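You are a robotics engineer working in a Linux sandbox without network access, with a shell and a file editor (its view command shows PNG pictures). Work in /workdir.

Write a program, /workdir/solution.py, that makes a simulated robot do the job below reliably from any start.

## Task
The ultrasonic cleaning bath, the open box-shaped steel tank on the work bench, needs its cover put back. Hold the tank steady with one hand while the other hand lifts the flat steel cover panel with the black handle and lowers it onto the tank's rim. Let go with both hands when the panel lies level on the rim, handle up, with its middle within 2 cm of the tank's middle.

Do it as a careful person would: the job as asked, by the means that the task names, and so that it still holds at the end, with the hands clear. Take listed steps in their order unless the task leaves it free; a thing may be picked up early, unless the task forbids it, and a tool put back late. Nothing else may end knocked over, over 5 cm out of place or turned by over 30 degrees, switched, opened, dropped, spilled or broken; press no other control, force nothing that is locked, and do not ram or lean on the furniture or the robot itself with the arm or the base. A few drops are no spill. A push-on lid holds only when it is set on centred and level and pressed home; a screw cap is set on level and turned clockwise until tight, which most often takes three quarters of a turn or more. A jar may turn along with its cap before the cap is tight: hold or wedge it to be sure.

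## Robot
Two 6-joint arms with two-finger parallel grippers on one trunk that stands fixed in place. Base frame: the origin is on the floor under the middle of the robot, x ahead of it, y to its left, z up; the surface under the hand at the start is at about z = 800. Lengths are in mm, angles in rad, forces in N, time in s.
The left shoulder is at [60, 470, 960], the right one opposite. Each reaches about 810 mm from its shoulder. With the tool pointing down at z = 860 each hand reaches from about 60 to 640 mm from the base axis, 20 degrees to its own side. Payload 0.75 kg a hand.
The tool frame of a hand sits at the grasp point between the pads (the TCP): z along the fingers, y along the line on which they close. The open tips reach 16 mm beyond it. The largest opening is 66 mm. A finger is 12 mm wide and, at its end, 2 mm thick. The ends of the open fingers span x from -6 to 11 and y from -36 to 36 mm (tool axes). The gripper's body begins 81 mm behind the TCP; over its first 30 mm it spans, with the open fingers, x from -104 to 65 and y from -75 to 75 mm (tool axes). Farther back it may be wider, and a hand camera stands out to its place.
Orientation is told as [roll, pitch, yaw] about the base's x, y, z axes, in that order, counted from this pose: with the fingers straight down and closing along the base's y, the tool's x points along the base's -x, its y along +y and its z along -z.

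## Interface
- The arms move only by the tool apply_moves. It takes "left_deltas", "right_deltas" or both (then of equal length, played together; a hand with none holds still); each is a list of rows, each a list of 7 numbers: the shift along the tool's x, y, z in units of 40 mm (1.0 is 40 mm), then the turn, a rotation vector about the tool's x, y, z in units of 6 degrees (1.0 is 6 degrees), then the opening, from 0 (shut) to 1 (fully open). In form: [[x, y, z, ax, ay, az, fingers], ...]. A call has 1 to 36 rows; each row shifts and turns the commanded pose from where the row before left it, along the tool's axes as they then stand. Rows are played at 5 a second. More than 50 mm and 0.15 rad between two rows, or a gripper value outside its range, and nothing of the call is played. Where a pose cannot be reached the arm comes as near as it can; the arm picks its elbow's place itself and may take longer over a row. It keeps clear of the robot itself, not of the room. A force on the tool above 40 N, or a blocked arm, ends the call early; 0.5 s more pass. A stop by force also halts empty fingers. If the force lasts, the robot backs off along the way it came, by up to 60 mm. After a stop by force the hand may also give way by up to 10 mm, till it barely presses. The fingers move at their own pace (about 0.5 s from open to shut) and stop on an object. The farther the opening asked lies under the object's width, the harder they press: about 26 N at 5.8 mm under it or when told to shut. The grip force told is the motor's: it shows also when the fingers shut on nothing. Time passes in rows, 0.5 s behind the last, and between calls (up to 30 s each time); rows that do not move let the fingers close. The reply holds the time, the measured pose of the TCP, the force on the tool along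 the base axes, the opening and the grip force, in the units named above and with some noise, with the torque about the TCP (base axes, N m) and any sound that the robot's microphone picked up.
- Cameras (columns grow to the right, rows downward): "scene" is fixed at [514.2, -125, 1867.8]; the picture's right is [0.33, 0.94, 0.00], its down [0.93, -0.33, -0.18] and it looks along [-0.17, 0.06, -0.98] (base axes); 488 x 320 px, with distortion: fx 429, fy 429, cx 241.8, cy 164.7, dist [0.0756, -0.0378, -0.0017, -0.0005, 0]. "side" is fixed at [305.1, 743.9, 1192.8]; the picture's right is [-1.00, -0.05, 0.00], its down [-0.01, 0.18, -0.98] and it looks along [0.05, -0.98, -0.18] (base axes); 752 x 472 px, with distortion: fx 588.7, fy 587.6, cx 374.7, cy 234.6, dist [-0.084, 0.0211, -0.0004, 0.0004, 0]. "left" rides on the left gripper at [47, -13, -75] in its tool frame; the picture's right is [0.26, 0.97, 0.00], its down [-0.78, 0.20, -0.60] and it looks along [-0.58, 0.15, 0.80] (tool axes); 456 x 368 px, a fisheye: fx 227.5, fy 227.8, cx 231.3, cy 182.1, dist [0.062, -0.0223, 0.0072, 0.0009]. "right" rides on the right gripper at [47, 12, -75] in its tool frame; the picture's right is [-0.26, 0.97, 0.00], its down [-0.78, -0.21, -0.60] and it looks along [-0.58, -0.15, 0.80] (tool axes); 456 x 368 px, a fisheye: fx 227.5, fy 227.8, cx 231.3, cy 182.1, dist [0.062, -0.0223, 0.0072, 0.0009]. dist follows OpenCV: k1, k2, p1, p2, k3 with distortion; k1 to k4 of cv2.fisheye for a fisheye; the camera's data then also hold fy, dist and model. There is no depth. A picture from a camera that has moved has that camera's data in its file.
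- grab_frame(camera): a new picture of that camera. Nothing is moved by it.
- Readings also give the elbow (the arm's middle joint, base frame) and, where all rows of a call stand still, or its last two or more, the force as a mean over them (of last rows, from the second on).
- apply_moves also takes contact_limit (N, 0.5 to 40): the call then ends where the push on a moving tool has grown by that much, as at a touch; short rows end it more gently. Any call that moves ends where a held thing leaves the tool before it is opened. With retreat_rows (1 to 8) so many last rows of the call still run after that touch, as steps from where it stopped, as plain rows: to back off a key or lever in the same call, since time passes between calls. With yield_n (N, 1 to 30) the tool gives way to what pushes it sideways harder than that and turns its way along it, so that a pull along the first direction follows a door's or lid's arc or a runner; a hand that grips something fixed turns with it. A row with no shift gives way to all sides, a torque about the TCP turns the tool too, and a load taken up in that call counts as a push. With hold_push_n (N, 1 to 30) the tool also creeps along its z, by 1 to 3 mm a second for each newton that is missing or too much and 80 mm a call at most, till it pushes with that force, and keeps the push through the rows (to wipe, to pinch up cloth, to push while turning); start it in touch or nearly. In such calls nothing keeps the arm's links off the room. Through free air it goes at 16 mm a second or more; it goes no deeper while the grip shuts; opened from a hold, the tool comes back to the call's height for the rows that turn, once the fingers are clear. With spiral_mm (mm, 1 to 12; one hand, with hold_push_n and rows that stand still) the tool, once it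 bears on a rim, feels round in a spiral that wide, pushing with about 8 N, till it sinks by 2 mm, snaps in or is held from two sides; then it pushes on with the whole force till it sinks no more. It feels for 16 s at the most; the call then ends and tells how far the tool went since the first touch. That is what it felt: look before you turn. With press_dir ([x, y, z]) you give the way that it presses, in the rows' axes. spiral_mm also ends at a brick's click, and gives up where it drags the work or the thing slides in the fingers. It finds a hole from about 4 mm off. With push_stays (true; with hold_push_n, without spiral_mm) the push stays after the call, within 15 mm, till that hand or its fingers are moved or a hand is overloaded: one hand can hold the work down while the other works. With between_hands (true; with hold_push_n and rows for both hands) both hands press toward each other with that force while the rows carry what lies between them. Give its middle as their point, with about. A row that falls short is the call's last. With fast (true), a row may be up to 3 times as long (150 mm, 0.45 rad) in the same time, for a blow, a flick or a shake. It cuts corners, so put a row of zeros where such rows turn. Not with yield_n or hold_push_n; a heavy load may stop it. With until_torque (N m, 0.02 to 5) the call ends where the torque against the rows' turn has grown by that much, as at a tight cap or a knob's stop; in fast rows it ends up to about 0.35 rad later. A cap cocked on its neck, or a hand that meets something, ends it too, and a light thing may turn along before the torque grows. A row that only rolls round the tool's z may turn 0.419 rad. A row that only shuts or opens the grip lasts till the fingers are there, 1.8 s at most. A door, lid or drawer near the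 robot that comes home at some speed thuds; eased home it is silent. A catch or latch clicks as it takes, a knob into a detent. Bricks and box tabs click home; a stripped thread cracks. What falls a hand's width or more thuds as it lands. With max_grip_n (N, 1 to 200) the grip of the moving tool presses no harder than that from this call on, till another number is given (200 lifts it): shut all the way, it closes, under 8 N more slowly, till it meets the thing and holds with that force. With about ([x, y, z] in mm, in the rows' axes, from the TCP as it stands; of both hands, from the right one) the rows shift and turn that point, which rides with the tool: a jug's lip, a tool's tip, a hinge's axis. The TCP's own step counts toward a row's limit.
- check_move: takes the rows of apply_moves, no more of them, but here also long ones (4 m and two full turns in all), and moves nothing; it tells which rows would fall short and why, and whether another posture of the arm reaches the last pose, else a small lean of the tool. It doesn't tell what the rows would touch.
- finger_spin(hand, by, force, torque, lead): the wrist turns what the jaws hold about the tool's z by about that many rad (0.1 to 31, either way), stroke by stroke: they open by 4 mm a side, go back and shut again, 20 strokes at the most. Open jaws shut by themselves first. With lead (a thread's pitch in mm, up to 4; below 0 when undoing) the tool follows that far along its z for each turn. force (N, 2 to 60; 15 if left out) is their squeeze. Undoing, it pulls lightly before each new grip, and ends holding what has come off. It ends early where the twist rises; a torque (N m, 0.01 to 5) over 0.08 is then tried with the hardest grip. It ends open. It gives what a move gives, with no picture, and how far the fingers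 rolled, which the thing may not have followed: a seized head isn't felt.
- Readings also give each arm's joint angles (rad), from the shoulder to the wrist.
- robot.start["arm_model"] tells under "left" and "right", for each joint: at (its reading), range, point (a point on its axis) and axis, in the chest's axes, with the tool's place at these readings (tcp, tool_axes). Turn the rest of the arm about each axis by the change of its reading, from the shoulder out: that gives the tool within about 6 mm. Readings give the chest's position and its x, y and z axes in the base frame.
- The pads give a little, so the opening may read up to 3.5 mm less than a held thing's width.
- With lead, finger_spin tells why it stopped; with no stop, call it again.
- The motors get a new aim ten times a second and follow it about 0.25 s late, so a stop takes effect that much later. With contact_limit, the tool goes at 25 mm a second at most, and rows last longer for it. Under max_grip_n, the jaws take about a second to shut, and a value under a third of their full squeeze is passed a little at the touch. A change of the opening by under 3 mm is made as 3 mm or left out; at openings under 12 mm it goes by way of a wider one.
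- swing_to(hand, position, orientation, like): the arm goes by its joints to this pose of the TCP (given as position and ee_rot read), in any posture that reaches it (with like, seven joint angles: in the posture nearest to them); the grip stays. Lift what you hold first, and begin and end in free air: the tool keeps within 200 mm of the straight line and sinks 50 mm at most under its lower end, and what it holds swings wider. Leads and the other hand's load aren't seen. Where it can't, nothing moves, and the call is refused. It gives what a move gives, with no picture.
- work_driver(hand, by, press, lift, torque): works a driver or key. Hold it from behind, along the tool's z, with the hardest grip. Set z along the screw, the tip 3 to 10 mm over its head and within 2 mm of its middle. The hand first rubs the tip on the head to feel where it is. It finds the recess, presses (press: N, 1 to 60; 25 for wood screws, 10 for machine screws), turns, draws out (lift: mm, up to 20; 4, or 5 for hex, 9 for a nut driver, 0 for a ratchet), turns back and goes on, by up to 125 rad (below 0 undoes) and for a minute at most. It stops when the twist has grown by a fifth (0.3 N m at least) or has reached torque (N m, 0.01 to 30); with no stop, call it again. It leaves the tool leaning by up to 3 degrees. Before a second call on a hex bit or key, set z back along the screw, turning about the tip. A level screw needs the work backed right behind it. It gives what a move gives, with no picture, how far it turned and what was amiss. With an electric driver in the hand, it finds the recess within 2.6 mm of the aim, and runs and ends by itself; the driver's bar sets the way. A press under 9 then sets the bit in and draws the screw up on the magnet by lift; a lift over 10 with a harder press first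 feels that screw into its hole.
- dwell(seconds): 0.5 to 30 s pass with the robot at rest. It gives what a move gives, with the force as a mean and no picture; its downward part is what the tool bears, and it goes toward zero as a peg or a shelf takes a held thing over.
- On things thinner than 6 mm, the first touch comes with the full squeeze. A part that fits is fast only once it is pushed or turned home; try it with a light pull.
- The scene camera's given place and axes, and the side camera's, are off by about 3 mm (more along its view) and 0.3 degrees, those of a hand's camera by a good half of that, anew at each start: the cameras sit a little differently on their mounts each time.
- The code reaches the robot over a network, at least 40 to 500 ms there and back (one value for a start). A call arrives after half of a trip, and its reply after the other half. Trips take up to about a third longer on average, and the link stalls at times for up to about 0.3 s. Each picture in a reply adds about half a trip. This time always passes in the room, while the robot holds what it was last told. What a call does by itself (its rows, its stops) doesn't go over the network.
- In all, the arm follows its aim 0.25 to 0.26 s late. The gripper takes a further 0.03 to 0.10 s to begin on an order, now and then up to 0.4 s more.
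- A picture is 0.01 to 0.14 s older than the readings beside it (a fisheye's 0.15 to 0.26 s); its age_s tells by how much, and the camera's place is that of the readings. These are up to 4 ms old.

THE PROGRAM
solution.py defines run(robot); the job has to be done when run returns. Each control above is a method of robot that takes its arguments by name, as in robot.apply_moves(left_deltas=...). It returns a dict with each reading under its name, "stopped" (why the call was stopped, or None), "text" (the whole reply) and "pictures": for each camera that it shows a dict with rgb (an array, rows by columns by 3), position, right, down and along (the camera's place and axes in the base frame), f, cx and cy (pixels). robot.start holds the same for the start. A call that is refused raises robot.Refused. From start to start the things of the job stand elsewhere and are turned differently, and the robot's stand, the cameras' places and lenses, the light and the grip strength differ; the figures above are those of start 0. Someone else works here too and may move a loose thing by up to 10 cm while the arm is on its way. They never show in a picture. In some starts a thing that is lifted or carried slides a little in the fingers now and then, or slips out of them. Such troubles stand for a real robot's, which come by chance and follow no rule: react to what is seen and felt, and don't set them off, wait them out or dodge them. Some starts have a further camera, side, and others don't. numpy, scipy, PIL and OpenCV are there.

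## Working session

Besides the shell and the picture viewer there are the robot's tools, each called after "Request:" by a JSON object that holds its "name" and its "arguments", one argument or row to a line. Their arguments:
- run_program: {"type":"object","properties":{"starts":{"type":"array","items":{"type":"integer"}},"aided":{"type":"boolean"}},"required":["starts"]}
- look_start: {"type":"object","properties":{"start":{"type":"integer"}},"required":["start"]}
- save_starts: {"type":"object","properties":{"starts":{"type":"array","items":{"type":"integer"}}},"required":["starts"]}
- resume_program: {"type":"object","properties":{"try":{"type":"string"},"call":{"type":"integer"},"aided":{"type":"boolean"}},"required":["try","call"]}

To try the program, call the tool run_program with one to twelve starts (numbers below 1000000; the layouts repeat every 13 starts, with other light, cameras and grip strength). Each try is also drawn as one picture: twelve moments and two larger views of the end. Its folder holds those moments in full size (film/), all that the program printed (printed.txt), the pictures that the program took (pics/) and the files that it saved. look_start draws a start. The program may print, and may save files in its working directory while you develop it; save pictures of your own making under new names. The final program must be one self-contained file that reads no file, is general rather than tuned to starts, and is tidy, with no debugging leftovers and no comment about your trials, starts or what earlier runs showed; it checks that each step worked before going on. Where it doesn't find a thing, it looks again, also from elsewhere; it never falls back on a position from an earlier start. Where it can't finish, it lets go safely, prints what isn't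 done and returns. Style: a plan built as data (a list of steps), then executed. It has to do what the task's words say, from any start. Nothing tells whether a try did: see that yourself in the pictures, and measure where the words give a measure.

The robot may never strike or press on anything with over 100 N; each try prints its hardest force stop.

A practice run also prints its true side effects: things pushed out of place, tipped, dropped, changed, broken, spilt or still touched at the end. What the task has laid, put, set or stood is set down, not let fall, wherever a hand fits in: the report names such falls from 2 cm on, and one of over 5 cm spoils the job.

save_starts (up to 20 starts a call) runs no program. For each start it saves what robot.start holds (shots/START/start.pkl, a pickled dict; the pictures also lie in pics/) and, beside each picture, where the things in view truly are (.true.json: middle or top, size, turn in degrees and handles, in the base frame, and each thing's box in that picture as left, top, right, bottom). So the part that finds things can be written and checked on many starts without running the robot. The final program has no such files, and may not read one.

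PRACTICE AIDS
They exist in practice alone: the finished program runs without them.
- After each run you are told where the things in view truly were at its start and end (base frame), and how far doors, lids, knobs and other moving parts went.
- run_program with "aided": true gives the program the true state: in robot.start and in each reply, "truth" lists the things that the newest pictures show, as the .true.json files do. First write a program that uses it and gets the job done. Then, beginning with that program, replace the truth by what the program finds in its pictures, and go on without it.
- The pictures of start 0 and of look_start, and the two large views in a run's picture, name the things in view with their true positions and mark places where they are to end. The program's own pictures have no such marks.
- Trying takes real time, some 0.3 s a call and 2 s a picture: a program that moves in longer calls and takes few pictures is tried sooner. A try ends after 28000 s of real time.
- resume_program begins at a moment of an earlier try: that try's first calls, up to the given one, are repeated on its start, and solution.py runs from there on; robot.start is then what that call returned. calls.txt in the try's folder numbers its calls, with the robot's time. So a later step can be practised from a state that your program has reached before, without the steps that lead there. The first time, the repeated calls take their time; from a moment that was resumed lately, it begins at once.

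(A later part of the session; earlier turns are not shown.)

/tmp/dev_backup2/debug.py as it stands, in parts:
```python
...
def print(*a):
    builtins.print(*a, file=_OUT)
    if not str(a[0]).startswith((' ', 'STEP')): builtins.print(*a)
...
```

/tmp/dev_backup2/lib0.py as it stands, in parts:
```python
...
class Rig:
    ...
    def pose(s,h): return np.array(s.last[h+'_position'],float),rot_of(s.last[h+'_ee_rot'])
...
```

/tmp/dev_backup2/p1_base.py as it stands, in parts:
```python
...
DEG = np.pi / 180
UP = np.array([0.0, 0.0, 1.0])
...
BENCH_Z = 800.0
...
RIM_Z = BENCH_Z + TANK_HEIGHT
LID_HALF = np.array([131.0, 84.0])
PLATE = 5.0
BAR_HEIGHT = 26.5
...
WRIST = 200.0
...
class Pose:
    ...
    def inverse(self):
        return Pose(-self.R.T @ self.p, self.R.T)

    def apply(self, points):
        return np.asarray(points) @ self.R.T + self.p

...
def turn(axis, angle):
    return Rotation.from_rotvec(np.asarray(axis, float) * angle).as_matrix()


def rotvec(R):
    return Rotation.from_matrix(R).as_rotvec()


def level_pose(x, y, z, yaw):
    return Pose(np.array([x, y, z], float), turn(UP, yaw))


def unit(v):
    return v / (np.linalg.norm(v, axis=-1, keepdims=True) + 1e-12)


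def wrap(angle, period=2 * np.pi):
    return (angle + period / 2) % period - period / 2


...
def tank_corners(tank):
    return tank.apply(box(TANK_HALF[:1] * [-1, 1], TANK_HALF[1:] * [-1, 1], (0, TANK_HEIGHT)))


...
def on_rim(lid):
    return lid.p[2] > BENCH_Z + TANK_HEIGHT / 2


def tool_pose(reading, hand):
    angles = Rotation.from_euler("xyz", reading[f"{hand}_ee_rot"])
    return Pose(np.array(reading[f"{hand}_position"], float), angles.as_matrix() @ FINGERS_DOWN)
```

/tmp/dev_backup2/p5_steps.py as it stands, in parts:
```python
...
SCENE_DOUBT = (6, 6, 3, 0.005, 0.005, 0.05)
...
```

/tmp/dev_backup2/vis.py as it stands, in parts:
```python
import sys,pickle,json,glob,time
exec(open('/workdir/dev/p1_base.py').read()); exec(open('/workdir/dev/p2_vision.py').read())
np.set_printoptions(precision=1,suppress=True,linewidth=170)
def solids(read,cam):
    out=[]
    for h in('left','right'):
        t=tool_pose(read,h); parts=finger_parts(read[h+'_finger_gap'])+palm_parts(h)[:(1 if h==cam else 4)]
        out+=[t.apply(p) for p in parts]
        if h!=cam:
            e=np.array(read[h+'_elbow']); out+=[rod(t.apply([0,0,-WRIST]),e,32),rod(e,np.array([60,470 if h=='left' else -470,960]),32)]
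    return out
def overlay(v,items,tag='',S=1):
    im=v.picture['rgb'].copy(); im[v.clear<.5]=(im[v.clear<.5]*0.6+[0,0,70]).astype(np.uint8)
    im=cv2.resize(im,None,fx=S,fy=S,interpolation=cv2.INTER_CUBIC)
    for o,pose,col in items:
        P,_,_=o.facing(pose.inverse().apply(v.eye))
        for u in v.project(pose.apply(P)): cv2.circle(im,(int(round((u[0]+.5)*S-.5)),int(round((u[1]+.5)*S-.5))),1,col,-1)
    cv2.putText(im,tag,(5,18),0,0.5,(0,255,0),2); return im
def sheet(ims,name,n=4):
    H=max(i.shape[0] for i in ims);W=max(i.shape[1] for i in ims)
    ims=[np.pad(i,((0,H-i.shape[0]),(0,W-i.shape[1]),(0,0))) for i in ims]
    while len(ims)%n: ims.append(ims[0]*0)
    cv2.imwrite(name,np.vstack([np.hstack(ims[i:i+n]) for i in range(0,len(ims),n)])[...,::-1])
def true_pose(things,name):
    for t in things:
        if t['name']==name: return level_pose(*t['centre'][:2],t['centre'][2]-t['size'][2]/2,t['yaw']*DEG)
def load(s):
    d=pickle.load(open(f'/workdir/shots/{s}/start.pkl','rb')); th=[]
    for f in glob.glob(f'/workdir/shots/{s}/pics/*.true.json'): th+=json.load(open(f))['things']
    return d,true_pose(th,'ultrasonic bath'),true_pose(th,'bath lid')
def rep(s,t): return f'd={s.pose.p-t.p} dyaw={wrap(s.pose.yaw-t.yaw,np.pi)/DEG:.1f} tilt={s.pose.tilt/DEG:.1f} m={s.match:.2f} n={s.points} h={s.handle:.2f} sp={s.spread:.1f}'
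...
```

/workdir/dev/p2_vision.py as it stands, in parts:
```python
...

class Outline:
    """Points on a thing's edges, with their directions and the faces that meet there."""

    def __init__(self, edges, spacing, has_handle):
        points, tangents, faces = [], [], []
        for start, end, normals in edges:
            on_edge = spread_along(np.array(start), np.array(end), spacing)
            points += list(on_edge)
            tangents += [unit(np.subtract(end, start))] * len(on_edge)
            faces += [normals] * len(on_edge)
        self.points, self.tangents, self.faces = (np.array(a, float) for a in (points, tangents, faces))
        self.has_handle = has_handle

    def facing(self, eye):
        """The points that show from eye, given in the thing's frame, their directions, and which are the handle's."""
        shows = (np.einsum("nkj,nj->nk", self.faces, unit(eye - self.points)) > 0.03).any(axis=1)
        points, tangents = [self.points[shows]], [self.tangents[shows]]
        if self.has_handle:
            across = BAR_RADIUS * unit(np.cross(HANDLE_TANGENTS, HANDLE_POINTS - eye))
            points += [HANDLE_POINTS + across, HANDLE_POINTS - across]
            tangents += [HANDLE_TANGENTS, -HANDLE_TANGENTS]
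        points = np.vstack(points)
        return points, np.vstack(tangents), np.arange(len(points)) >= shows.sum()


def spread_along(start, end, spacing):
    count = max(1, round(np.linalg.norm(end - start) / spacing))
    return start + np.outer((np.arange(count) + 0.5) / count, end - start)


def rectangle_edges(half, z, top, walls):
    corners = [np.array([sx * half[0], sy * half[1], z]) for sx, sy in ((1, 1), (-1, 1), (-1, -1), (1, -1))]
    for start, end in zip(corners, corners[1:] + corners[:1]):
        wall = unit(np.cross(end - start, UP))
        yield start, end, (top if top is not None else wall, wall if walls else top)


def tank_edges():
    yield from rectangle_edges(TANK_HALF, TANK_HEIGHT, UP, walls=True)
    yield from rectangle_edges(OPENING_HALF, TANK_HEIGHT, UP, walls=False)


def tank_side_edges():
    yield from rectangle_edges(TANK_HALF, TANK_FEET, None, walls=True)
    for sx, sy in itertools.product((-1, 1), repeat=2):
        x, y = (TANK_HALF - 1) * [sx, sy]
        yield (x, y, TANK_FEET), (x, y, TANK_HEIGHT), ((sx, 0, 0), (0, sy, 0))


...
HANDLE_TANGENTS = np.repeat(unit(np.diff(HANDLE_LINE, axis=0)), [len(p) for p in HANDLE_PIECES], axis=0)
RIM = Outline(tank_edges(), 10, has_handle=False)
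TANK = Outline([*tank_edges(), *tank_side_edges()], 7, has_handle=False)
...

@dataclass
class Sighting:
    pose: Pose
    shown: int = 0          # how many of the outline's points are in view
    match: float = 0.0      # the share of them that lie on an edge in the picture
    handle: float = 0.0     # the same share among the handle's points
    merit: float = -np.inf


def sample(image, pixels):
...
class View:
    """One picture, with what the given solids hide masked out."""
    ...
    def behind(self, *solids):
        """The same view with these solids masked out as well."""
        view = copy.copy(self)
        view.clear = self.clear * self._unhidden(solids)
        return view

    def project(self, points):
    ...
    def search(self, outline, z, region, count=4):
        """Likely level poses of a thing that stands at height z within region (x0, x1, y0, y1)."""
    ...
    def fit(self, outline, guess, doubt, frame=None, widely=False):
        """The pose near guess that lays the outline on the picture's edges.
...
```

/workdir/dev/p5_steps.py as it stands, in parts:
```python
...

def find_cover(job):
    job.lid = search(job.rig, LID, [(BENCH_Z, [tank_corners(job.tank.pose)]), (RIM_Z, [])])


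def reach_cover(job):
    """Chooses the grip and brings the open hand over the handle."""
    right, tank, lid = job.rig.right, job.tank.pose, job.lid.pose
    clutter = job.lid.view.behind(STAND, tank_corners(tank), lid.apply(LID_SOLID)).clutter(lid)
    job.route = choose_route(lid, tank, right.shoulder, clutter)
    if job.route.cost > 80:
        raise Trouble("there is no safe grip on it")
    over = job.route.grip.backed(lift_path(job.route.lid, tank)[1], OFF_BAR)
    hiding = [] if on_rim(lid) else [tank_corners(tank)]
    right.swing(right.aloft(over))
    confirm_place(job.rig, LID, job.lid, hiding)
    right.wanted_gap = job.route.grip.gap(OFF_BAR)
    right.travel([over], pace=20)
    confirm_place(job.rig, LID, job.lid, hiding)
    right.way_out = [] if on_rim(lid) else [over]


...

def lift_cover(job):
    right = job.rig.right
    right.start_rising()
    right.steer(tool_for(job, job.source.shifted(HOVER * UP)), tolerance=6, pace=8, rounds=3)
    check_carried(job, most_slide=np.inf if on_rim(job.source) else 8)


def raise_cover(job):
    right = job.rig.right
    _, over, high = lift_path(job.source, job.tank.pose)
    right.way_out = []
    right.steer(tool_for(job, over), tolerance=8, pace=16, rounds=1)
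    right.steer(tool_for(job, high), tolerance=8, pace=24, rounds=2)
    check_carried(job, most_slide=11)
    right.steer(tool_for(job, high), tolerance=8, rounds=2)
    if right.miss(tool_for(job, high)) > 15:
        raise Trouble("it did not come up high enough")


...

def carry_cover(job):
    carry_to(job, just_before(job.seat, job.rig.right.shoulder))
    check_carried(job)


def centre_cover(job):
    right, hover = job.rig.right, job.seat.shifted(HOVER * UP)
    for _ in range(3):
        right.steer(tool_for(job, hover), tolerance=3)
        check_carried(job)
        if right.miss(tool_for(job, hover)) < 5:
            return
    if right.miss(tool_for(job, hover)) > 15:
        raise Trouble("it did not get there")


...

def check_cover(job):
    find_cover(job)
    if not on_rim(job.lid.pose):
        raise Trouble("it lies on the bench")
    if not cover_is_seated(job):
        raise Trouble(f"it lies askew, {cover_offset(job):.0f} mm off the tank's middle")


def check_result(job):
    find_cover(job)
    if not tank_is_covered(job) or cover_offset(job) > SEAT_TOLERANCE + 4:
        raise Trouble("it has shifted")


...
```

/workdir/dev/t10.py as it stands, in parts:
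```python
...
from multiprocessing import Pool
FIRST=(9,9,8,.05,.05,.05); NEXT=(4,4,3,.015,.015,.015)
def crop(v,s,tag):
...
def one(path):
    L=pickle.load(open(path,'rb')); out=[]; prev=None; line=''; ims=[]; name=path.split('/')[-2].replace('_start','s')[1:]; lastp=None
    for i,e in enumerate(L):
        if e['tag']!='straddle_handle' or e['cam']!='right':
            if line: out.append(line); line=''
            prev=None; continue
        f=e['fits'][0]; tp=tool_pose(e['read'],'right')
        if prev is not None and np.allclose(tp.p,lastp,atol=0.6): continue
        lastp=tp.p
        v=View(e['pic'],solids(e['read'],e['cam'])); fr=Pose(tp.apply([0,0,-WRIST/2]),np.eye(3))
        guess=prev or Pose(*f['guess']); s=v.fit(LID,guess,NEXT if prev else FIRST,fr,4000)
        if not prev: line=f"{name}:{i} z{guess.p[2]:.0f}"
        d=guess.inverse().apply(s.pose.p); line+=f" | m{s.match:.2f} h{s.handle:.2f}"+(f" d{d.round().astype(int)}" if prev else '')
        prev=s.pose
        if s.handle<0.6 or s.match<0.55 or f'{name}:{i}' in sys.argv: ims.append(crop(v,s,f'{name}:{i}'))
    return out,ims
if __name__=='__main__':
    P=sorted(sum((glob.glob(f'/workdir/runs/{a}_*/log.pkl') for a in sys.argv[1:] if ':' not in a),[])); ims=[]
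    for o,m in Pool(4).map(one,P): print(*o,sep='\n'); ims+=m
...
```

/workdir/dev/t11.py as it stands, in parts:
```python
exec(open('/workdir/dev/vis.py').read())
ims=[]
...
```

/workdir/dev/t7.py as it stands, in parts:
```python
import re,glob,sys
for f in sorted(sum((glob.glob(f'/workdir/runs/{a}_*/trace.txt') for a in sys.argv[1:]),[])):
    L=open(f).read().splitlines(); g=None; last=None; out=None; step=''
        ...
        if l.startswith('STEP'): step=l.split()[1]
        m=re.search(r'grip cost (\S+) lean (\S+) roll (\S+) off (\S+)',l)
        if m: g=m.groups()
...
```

View /workdir/pics/m.png

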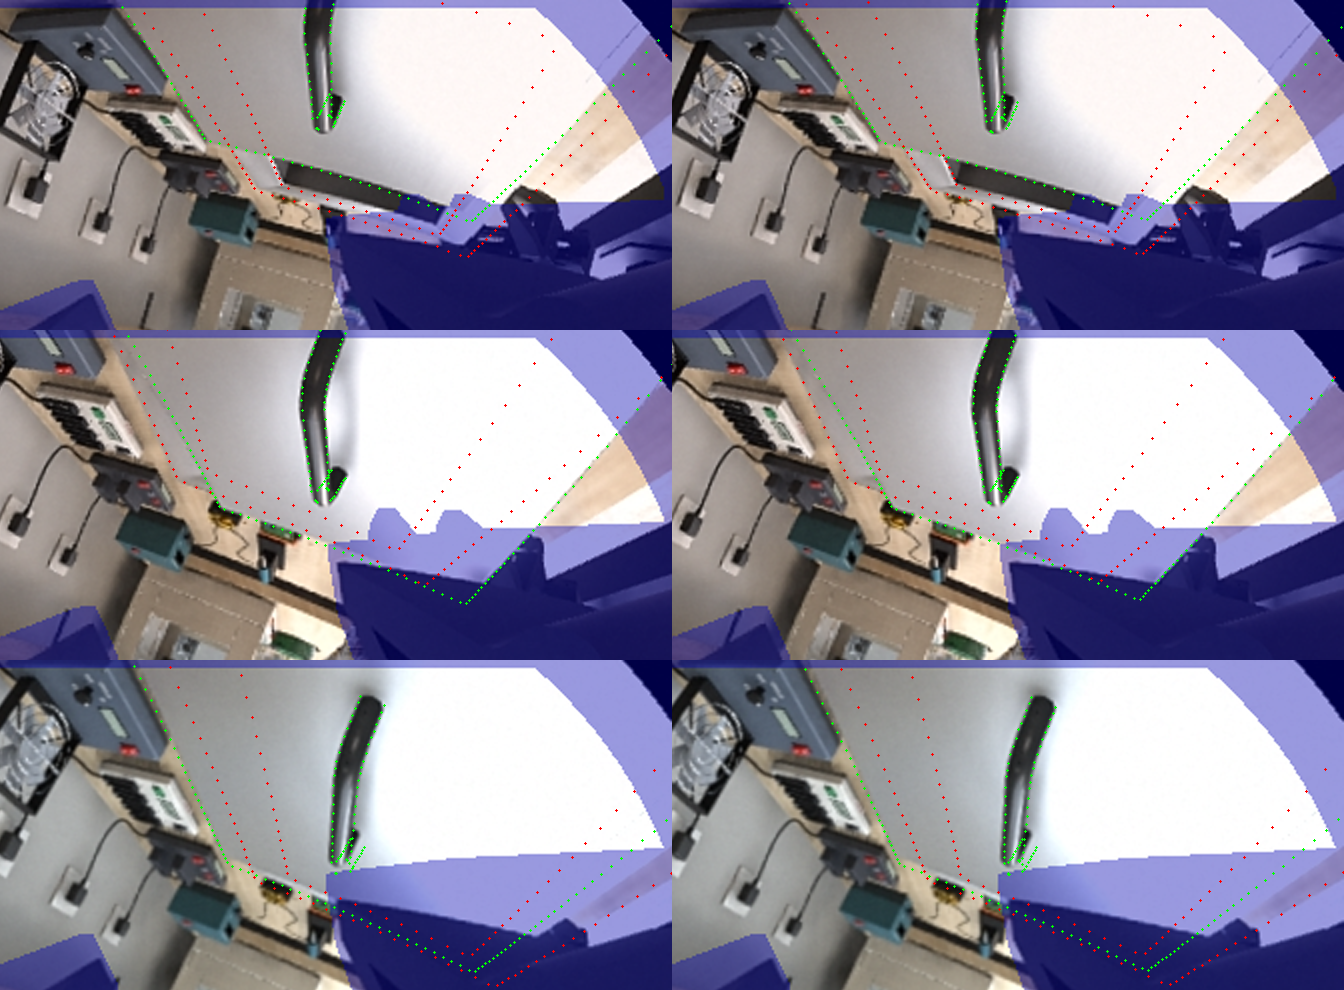

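```bash
cd /workdir && python - <<'E'
p='/workdir/dev/p2_vision.py'; s=open(p).read()
a=s.index("class Outline:"); b=s.index("    def facing(self")
s=s[:a]+'''@dataclass
class Outline:
    """Points on a thing's edges, with their directions and the normals of the faces that meet there."""
    points: np.ndarray
    tangents: np.ndarray
    faces: np.ndarray
    has_handle: bool

'''+s[b:]
s=s.replace('''def rectangle_edges(half''','''def outline_of(edges, spacing, has_handle=False):
    rows = [(point, unit(np.subtract(end, start)), normals) for start, end, normals in edges
            for point in spread_along(np.array(start), np.array(end), spacing)]
    return Outline(*(np.array(column, float) for column in zip(*rows)), has_handle)


def rectangle_edges(half''')
a=s.index("RIM = Outline("); b=s.index("@dataclass\nclass Sighting")
s=s[:a]+'''RIM = outline_of(tank_edges(), 10)
TANK = outline_of([*tank_edges(), *tank_side_edges()], 7)
LID = outline_of(rectangle_edges(LID_HALF, PLATE, UP, walls=False), 6, has_handle=True)


def lid_with_rim(lid, tank):
    """The outline of the cover as it lies on the tank, with as much of the rim as shows beside it."""
    under = lid.inverse() @ tank
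    points = under.apply(RIM.points)
    beside = (np.abs(points[:, :2]) > LID_HALF + 6).any(axis=1)
    rim = points, RIM.tangents @ under.R.T, RIM.faces @ under.R.T
    own = LID.points, LID.tangents, LID.faces
    return Outline(*(np.concatenate([first, second[beside]]) for first, second in zip(own, rim)), has_handle=True)


'''+s[b:]
open(p,'w').write(s)
p='/workdir/dev/t10.py'; s=open(p).read()
s=s.replace("FIRST=(9,9,8,.05,.05,.05); NEXT=(4,4,3,.015,.015,.015)","FIRST=(10,10,9,.06,.06,.06); NEXT=(5,5,4,.03,.03,.03)")
s=s.replace("guess=prev or Pose(*f['guess']); s=v.fit(LID,guess,NEXT if prev else FIRST,fr,4000)","""guess=prev or Pose(*f['guess'])
        if not prev:
            tank=[Pose(*max(x['fits'],key=lambda f:f['merit'])['pose']) for x in L[:i] if x['tag']=='hold_tank' and x['cam']=='scene'][-1]; tank=level_pose(*tank.p[:2],BENCH_Z,tank.yaw)
            O=lid_with_rim(guess,tank) if on_rim(guess) else LID
        s=v.fit(O,guess,NEXT if prev else FIRST,fr,True)""")
s=s.replace('''f" d{d.round().astype(int)}" if prev''','''f" d{d.round().astype(int)} {np.linalg.norm(rotvec(guess.R.T@s.pose.R))/DEG:.0f}°" if prev''').replace("Pool(4)","Pool(2)").replace("s.handle<0.6","s.handle<0.65")
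open(p,'w').write(s)
E
time python dev/t10.py 010 011 11s33:21 11s33:42
```

```text
10s0:8 z800 | m0.97 h0.91 | m0.40 h0.03 d[14 -2 12] 5°
10s0:14 z800 | m0.96 h0.70 | m0.93 h0.78 d[-1 -1  0] 0° | m0.86 h0.77 d[ 0 -1  0] 0°
10s11:8 z800 | m0.82 h0.35 | m0.85 h0.89 d[-6 -3 -1] 1° | m0.84 h0.89 d[-2 -1  0] 0°
10s11:19 z980 | m0.85 h0.81 | m0.81 h0.74 d[-1 -1 -1] 1° | m0.74 h0.74 d[-2  0  0] 0°
10s7:8 z800 | m0.94 h0.85 | m0.94 h0.89 d[-2  3  0] 0° | m0.91 h0.88 d[-2  2  0] 0°
10s7:20 z980 | m0.72 h0.85 | m0.83 h0.79 d[5 3 2] 1° | m0.70 h0.81 d[ 2  1 -1] 1°
10s9:8 z800 | m0.97 h0.76 | m0.93 h0.89 d[2 0 2] 0° | m0.80 h0.71 d[-1  0  1] 1°
10s9:20 z980 | m0.88 h0.92 | m0.91 h0.87 d[-1 -1  0] 1° | m0.73 h0.88 d[-1 -1  1] 1°
11s16:8 z800 | m0.93 h0.60 | m0.92 h0.89 d[-2 -1 -1] 0° | m0.93 h0.93 d[-2  0  1] 0°
11s16:19 z980 | m0.94 h0.83 | m0.81 h0.89 d[-1  2  2] 1° | m0.80 h0.86 d[-1  1  0] 1°
11s21:8 z800 | m1.00 h0.99 | m0.35 h0.06 d[-2  4  0] 1°
11s21:14 z800 | m1.00 h0.99 | m0.95 h0.86 d[-3  0  0] 0° | m0.94 h0.88 d[-1  0  0] 0°
11s22:8 z800 | m0.93 h0.37 | m0.93 h0.89 d[2 0 2] 0° | m0.83 h0.86 d[ 0 -1  1] 0°
11s22:20 z980 | m0.73 h0.80 | m0.91 h0.89 d[-1 -2 -1] 1° | m0.68 h0.84 d[ 0 -1  1] 0°
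11s23:8 z800 | m0.92 h0.81 | m0.93 h0.89 d[-2  2 -1] 0° | m0.90 h0.86 d[-4  1 -1] 0°
11s23:19 z980 | m0.75 h0.72 | m0.86 h0.79 d[4 3 1] 1° | m0.79 h0.84 d[ 4  1 -1] 0°
11s23:26 z980 | m0.72 h0.74 | m0.78 h0.80 d[4 3 0] 1° | m0.79 h0.86 d[3 1 0] 0°
11s26:8 z800 | m0.97 h0.91 | m0.95 h0.89 d[-1 -1  0] 0° | m0.94 h0.89 d[-1  0  1] 0°
11s26:19 z980 | m0.82 h0.78 | m0.82 h0.90 d[-2  0  0] 0° | m0.76 h0.92 d[-1  0  0] 0°
11s30:8 z800 | m0.93 h0.72 | m0.97 h0.91 d[-1  0  0] 0° | m0.92 h0.91 d[-1  0  0] 0°
11s31:8 z800 | m0.96 h0.85 | m0.95 h0.86 d[-3  2  0] 1° | m0.94 h0.88 d[-2  1  0] 0°
11s31:19 z980 | m0.83 h0.81 | m0.84 h0.88 d[2 2 1] 1° | m0.89 h0.89 d[0 2 0] 0°
11s33:8 z800 | m0.95 h0.92 | m0.93 h0.81 d[-4  5  1] 1° | m0.85 h0.85 d[-2  2  0] 0°
11s33:19 z980 | m0.78 h0.76 | m0.86 h0.88 d[3 2 4] 0° | m0.70 h0.83 d[2 4 1] 1°
11s33:26 z980 | m0.73 h0.76 | m0.80 h0.88 d[4 4 4] 1° | m0.76 h0.82 d[1 2 1] 0°
11s33:33 z980 | m0.72 h0.74 | m0.84 h0.88 d[3 5 5] 1° | m0.72 h0.84 d[2 2 1] 0°
11s33:40 z980 | m0.78 h0.76 | m0.82 h0.89 d[4 4 5] 0° | m0.69 h0.82 d[2 2 1] 0°
11s33:52 z980 | m0.83 h0.89
11s33:57 z980 | m0.85 h0.87
11s33:62 z980 | m0.86 h0.88 | m0.83 h0.90 d[5 4 4] 0° | m0.76 h0.86 d[2 1 0] 0°
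real	0m38.234s
user	1m8.208s
sys	0m2.490s
```

```bash
cd /workdir && cat > dev/t12.py <<'E'
exec(open('/workdir/dev/vis.py').read())
from multiprocessing import Pool
WORK_AREA = (230, 680, -560, 420); SCENE_DOUBT = (6, 6, 3, 0.005, 0.005, 0.05)
def one(path):
    L=pickle.load(open(path,'rb')); out=[]; name=path.split('/')[-2].replace('_start','s')[1:]; n=0
    for i,e in enumerate(L):
        if e['cam']!='scene' or e['tag'] not in('find_cover','check_cover','check_result'): continue
        tl=true_pose(e['truth'],'bath lid'); tt=true_pose(e['truth'],'ultrasonic bath')
        if e['tag']=='find_cover' and on_rim(tl): continue
        tank=[Pose(*max(x['fits'],key=lambda f:f['merit'])['pose']) for x in L[:i] if x['tag']=='hold_tank' and x['cam']=='scene'][-1]; tank=level_pose(*tank.p[:2],BENCH_Z,tank.yaw)
        whole=View(e['pic'],solids(e['read'],'scene')); fits=[]
        for z,so in((BENCH_Z,[tank_corners(tank)]),(RIM_Z,[])):
            v=whole.behind(*so)
            fits+=[v.fit(LID,g,SCENE_DOUBT) for g in v.search(LID,z,WORK_AREA)]
        fits.sort(key=lambda s:-s.merit); s=fits[0]
        err=lambda s:((s.pose.p-tank.p)-(tl.p-tt.p))[:2]
        rival=[r for r in fits if np.linalg.norm(err(r))>20 or on_rim(r.pose)!=on_rim(tl)]
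        out.append(f"{'R' if on_rim(tl) else 'B'} e{np.linalg.norm(err(s)):.1f} m{s.match:.2f} h{s.handle:.2f} (false h{max([r.handle for r in rival if r.match>0.6]+[0]):.2f})")
    return name+' '+' | '.join(out)
if __name__=='__main__':
    P=sorted(sum((glob.glob(f'/workdir/runs/{a}_*/log.pkl') for a in sys.argv[1:]),[]))
    print(*Pool(2).map(one,P),sep='\n')
E
time python dev/t12.py 010 011
```

```text
10s0 B e0.8 m0.98 h1.00 (false h0.51) | B e1.0 m0.99 h1.00 (false h0.63) | R e1.8 m0.79 h1.00 (false h0.66) | R e1.9 m0.82 h1.00 (false h0.66)
10s11 B e1.2 m1.00 h1.00 (false h0.00) | R e1.5 m0.93 h1.00 (false h0.64) | R e1.9 m0.89 h1.00 (false h0.57) | R e1.8 m0.84 h1.00 (false h0.57)
10s7 B e2.5 m0.99 h1.00 (false h0.65) | R e0.7 m0.72 h1.00 (false h0.00) | R e3.2 m0.82 h1.00 (false h0.00) | R e1.9 m0.79 h1.00 (false h0.00)
10s9 B e2.1 m1.00 h1.00 (false h0.48) | R e3.6 m0.96 h1.00 (false h0.70) | R e3.2 m0.75 h1.00 (false h0.00) | R e3.3 m0.82 h1.00 (false h0.00)
11s16 B e1.6 m1.00 h1.00 (false h0.00) | R e1.5 m1.00 h1.00 (false h0.00) | R e3.6 m0.71 h1.00 (false h0.00) | R e2.4 m0.80 h1.00 (false h0.00)
11s21 B e1.4 m1.00 h1.00 (false h0.56) | B e2.0 m1.00 h1.00 (false h0.76) | R e0.7 m0.77 h1.00 (false h0.00) | R e0.7 m0.75 h1.00 (false h0.00)
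11s22 B e0.8 m0.99 h1.00 (false h0.61) | R e1.5 m0.90 h1.00 (false h0.76) | R e1.5 m0.86 h1.00 (false h0.00) | R e1.8 m0.86 h1.00 (false h0.00)
11s23 B e0.3 m0.99 h1.00 (false h0.74) | R e0.5 m0.91 h0.95 (false h0.66) | R e1.6 m0.81 h1.00 (false h0.00) | R e1.5 m0.85 h1.00 (false h0.00)
11s26 B e1.6 m0.98 h1.00 (false h0.50) | R e1.5 m0.95 h1.00 (false h0.00) | R e1.4 m0.82 h1.00 (false h0.59) | R e1.4 m0.87 h1.00 (false h0.57)
11s30 B e1.2 m0.99 h1.00 (false h0.62) | R e0.5 m0.66 h1.00 (false h0.00) | R e6.6 m0.54 h0.98 (false h0.00)
11s31 B e0.8 m0.99 h1.00 (false h0.64) | R e1.1 m0.87 h1.00 (false h0.00) | R e3.1 m0.86 h1.00 (false h0.00) | R e3.2 m0.87 h1.00 (false h0.00)
11s33 B e1.1 m0.99 h1.00 (false h0.00) | R e1.0 m0.92 h0.92 (false h0.00) | R e3.6 m0.85 h1.00 (false h0.00) | R e4.2 m0.76 h1.00 (false h0.00)
real	0m42.864s
user	1m21.700s
sys	0m1.180s
```

```bash
cd /workdir && cat > dev/t13.py <<'E'
exec(open('/workdir/dev/vis.py').read())
from multiprocessing import Pool
SL=(3,1,4,.08,.08,.03)
def one(path):
    L=pickle.load(open(path,'rb')); out=[]; name=path.split('/')[-2].replace('_start','s')[1:]; last=None
    import re
    grips=[tuple(map(float,m)) for m in re.findall(r'lean (\S+) roll (\S+) off (\S+)',open(path.replace('log.pkl','trace.txt')).read())]; k=-1; line=''
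    for i,e in enumerate(L):
        if e['tag']=='reach_cover' and L[i-1]['tag']!='reach_cover':
            k+=1; hand=None
            if line: out.append(line); line=''
        if e['cam']=='left':
            f=e['fits'][0]; v=View(e['pic'],solids(e['read'],'left')); s=v.fit(TANK,Pose(*f['guess']),f['doubt'],Pose(tool_pose(e['read'],'left').apply([0,0,-WRIST/2]),np.eye(3)),True)
            d=np.linalg.norm(s.pose.p-f['pose'][0])
            if d>1.5: out.append(f"{name}:{i} TANK differs {d:.1f} m{s.match:.2f} old {f['match']:.2f}")
        if e['cam']!='right' or e['tag'] not in('lift_cover','raise_cover','carry_cover','centre_cover'): continue
        tp=tool_pose(e['read'],'right')
        if last is not None and np.allclose(tp.p,last,atol=0.6): continue
        last=tp.p; f=e['fits'][0]; guess=tp@hand if hand else Pose(*f['guess']); l,r,o=grips[k]; bar=Pose(np.array([o,0,BAR_HEIGHT]),turn([1,0,0],r*DEG))
        v=View(e['pic'],solids(e['read'],'right')); s=v.fit(LID,guess,SL,guess@bar,True); hand=tp.inverse()@s.pose
        D=(guess@bar).inverse()@s.pose@bar
        line=(line or f'{name}:{i}')+f" | m{s.match:.2f} h{s.handle:.2f} {D.p.round().astype(int)}{(rotvec(D.R)/DEG).round().astype(int)}"
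    return out+[line]
if __name__=='__main__':
    P=sorted(sum((glob.glob(f'/workdir/runs/{a}_*/log.pkl') for a in sys.argv[1:]),[]))
    for o in Pool(2).map(one,P): print(*[re.sub(r'\[ +','[',re.sub(' +',' ',x)) for x in o],sep='\n') if (re:=__import__('re')) else 0
E
time python dev/t13.py 010 011
```

```text
10s0:17 | m1.00 h1.00 [0 0 2][1 0 0] | m0.88 h1.00 [0 0 -1][0 0 0] | m0.92 h1.00 [0 0 0][0 1 0] | m1.00 h1.00 [0 0 0][0 0 0]
10s11:11 | m0.89 h0.93 [-1 0 -1][0 -1 0] | m0.90 h0.83 [0 0 0][0 0 0] | m0.95 h1.00 [0 0 2][1 0 0] | m0.97 h1.00 [-1 0 2][0 0 0]
10s11:22 | m0.55 h0.91 [-2 -1 -7][1 1 1] | m0.88 h1.00 [-1 0 -1][1 3 0] | m0.92 h1.00 [-1 0 0][0 0 0] | m0.96 h1.00 [-1 0 0][-1 0 0]
10s7:11 | m0.89 h0.99 [-1 0 -1][-1 0 0] | m0.87 h0.80 [0 0 0][0 0 0] | m0.76 h1.00 [0 0 0][0 0 0] | m0.85 h1.00 [0 0 0][0 0 0]
10s7:23 | m0.77 h0.80 [-1 0 0][-2 1 1] | m0.82 h0.80 [1 0 0][0 0 0]
10s9:11 | m0.87 h1.00 [-1 0 1][-10 0 0] | m0.80 h0.99 [0 0 1][-3 3 0] | m0.81 h0.48 [-1 0 1][0 0 0] | m0.84 h0.72 [0 0 0][0 0 0]
10s9:23 | m0.82 h0.73 [-2 -1 -3][-7 0 1] | m0.84 h0.73 [0 0 0][0 0 0]
11s16:11 | m0.68 h0.72 [0 0 -2][-2 0 0] | m0.71 h0.71 [-1 0 -1][-2 2 1] | m0.85 h0.86 [0 0 2][1 0 0] | m0.80 h0.83 [0 0 0][0 0 0]
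11s16:22 | m0.92 h1.00 [-1 -1 0][-2 -1 1] | m0.94 h1.00 [0 0 0][0 0 0]
11s21:2 TANK differs 2.3 m0.88 old 0.85
11s21:17 | m0.81 h0.65 [-1 0 1][1 1 0] | m0.77 h0.59 [-1 0 1][0 0 0] | m0.90 h1.00 [-1 0 -1][0 0 0] | m0.83 h1.00 [-1 0 0][0 0 0]
11s22:11 | m0.81 h1.00 [1 1 2][1 3 -1] | m1.00 h1.00 [0 0 0][0 0 0] | m0.90 h1.00 [0 0 -1][0 0 1] | m0.90 h1.00 [0 0 0][0 0 0]
11s22:23 | m0.78 h0.82 [-1 0 -3][-1 -1 1] | m0.80 h0.89 [0 0 3][-7 -1 0] | m0.85 h0.89 [0 0 0][0 0 0]
11s23:11 | m0.95 h1.00 [-2 -1 0][1 -1 1] | m1.00 h1.00 [-1 0 0][0 0 0] | m0.89 h1.00 [0 0 2][1 0 0] | m0.97 h1.00 [-1 0 0][0 0 0]
11s23:30 | m0.85 h0.71 [0 0 1][-2 3 0] | m0.80 h0.71 [0 0 0][0 0 0]
11s26:11 | m1.00 h1.00 [-2 -1 0][-1 -1 1] | m0.97 h1.00 [0 0 0][0 0 0] | m0.97 h1.00 [0 0 0][0 1 0] | m0.98 h0.95 [0 0 0][0 0 0]
11s26:22 | m0.98 h0.94 [-1 -1 1][-1 -2 1] | m0.95 h1.00 [1 0 0][0 0 0]
11s30:11 | m0.88 h0.77 [-1 0 1][0 0 0] | m0.84 h0.59 [0 0 0][0 0 0] | m0.98 h1.00 [-1 0 0][0 0 0] | m0.97 h1.00 [0 0 1][1 0 0]
11s31:11 | m0.83 h0.72 [-1 -1 0][0 -1 1] | m0.81 h0.58 [0 0 0][0 0 0] | m1.00 h1.00 [1 0 1][1 0 -1] | m0.97 h1.00 [0 0 0][0 0 0]
11s31:22 | m0.94 h1.00 [2 0 1][1 1 -1] | m0.94 h1.00 [0 0 0][0 0 0]
11s33:2 TANK differs 2.9 m0.87 old 0.86
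11s33:11 | m1.00 h1.00 [0 0 0][0 0 0] | m0.91 h0.70 [0 0 0][2 -4 0] | m0.93 h1.00 [0 0 0][0 0 0] | m0.90 h1.00 [-1 0 0][0 0 0]
11s33:43 | m0.89 h0.75 [0 0 1][-4 5 1] | m0.73 h0.33 [-1 0 -4][2 5 1] | m0.51 h0.60 [0 0 1][-3 0 0] | m0.64 h0.40 [0 0 1][-1 0 0]
11s33:65 | m0.90 h0.50 [0 0 1][-1 5 1] | m0.79 h0.50 [0 0 0][0 0 0]
real	0m35.014s
user	1m5.892s
sys	0m2.245s
```

```bash
cd /workdir && cat > /tmp/v.py <<'E'
exec(open('/workdir/dev/vis.py').read())
WORK_AREA = (230, 680, -560, 420); SCENE_DOUBT = (6, 6, 3, 0.005, 0.005, 0.05)
ims=[]
for run in ('011_start30','011_start33','011_start16'):
  L=pickle.load(open(f'/workdir/runs/{run}/log.pkl','rb')); e=L[-1]; i=len(L)
  tl=true_pose(e['truth'],'bath lid'); tt=true_pose(e['truth'],'ultrasonic bath')
  tank=[Pose(*max(x['fits'],key=lambda f:f['merit'])['pose']) for x in L[:i] if x['tag']=='hold_tank' and x['cam']=='scene'][-1]; tank=level_pose(*tank.p[:2],BENCH_Z,tank.yaw)
  v=View(e['pic'],solids(e['read'],'scene')); print(run,'true off',(tl.p-tt.p)[:2], 'tank err',tank.p-tt.p)
  fits=[v.fit(LID,g,SCENE_DOUBT) for g in v.search(LID,RIM_Z,WORK_AREA)]; fits.sort(key=lambda s:-s.merit)
  for s in fits[:3]: print('  ',s.pose.p-tank.p,f'{wrap(s.pose.yaw-tl.yaw,np.pi)/DEG:.1f} m{s.match:.2f} h{s.handle:.2f} M{s.merit:.0f}')
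  s=v.fit(LID,fits[0].pose,SCENE_DOUBT,None,True); print('  wide',s.pose.p-tank.p,f'm{s.match:.2f} h{s.handle:.2f} M{s.merit:.0f}')
  for it in ([],[(LID,fits[0].pose,(0,255,0))]):
    im=overlay(v,it,S=3); u=(v.project(tl.p)*3).astype(int); ims.append(im[u[1]-190:u[1]+190,u[0]-220:u[0]+220])
sheet(ims[::2]+ims[1::2],'/workdir/pics/m.png',3)
E
python /tmp/v.py
```

```text
011_start30 true off [ 2. -8.] tank err [-1.4 -2.7  0. ]
   [  2.6  -1.4 180. ] 0.8 m0.54 h0.98 M106
   [  2.6   2.9 178.6] 0.8 m0.53 h0.90 M100
   [  2.5 -30.3 180. ] 2.8 m0.47 h0.64 M69
  wide [  2.5  -7.5 178.9] m0.62 h1.00 M119
011_start33 true off [-2.  3.] tank err [-2.8 -5.3  0. ]
   [ -0.5  -0.9 180.1] 0.1 m0.76 h1.00 M131
   [  1.3 -12.9 180. ] 0.2 m0.59 h0.83 M90
   [ 172.  -236.3  180.2] -9.6 m0.40 h0.26 M10
  wide [ -0.5  -0.9 180.3] m0.77 h1.00 M132
011_start16 true off [-2.  4.] tank err [ 3.1 -5.   0. ]
   [ -0.3   2.3 179.6] 0.1 m0.80 h1.00 M142
   [ -0.2   1.4 180.3] -0.1 m0.78 h1.00 M140
   [  0.7 -11.4 180.1] 0.3 m0.62 h0.86 M101
  wide [ -0.3   1.8 179.6] m0.81 h1.00 M144
```

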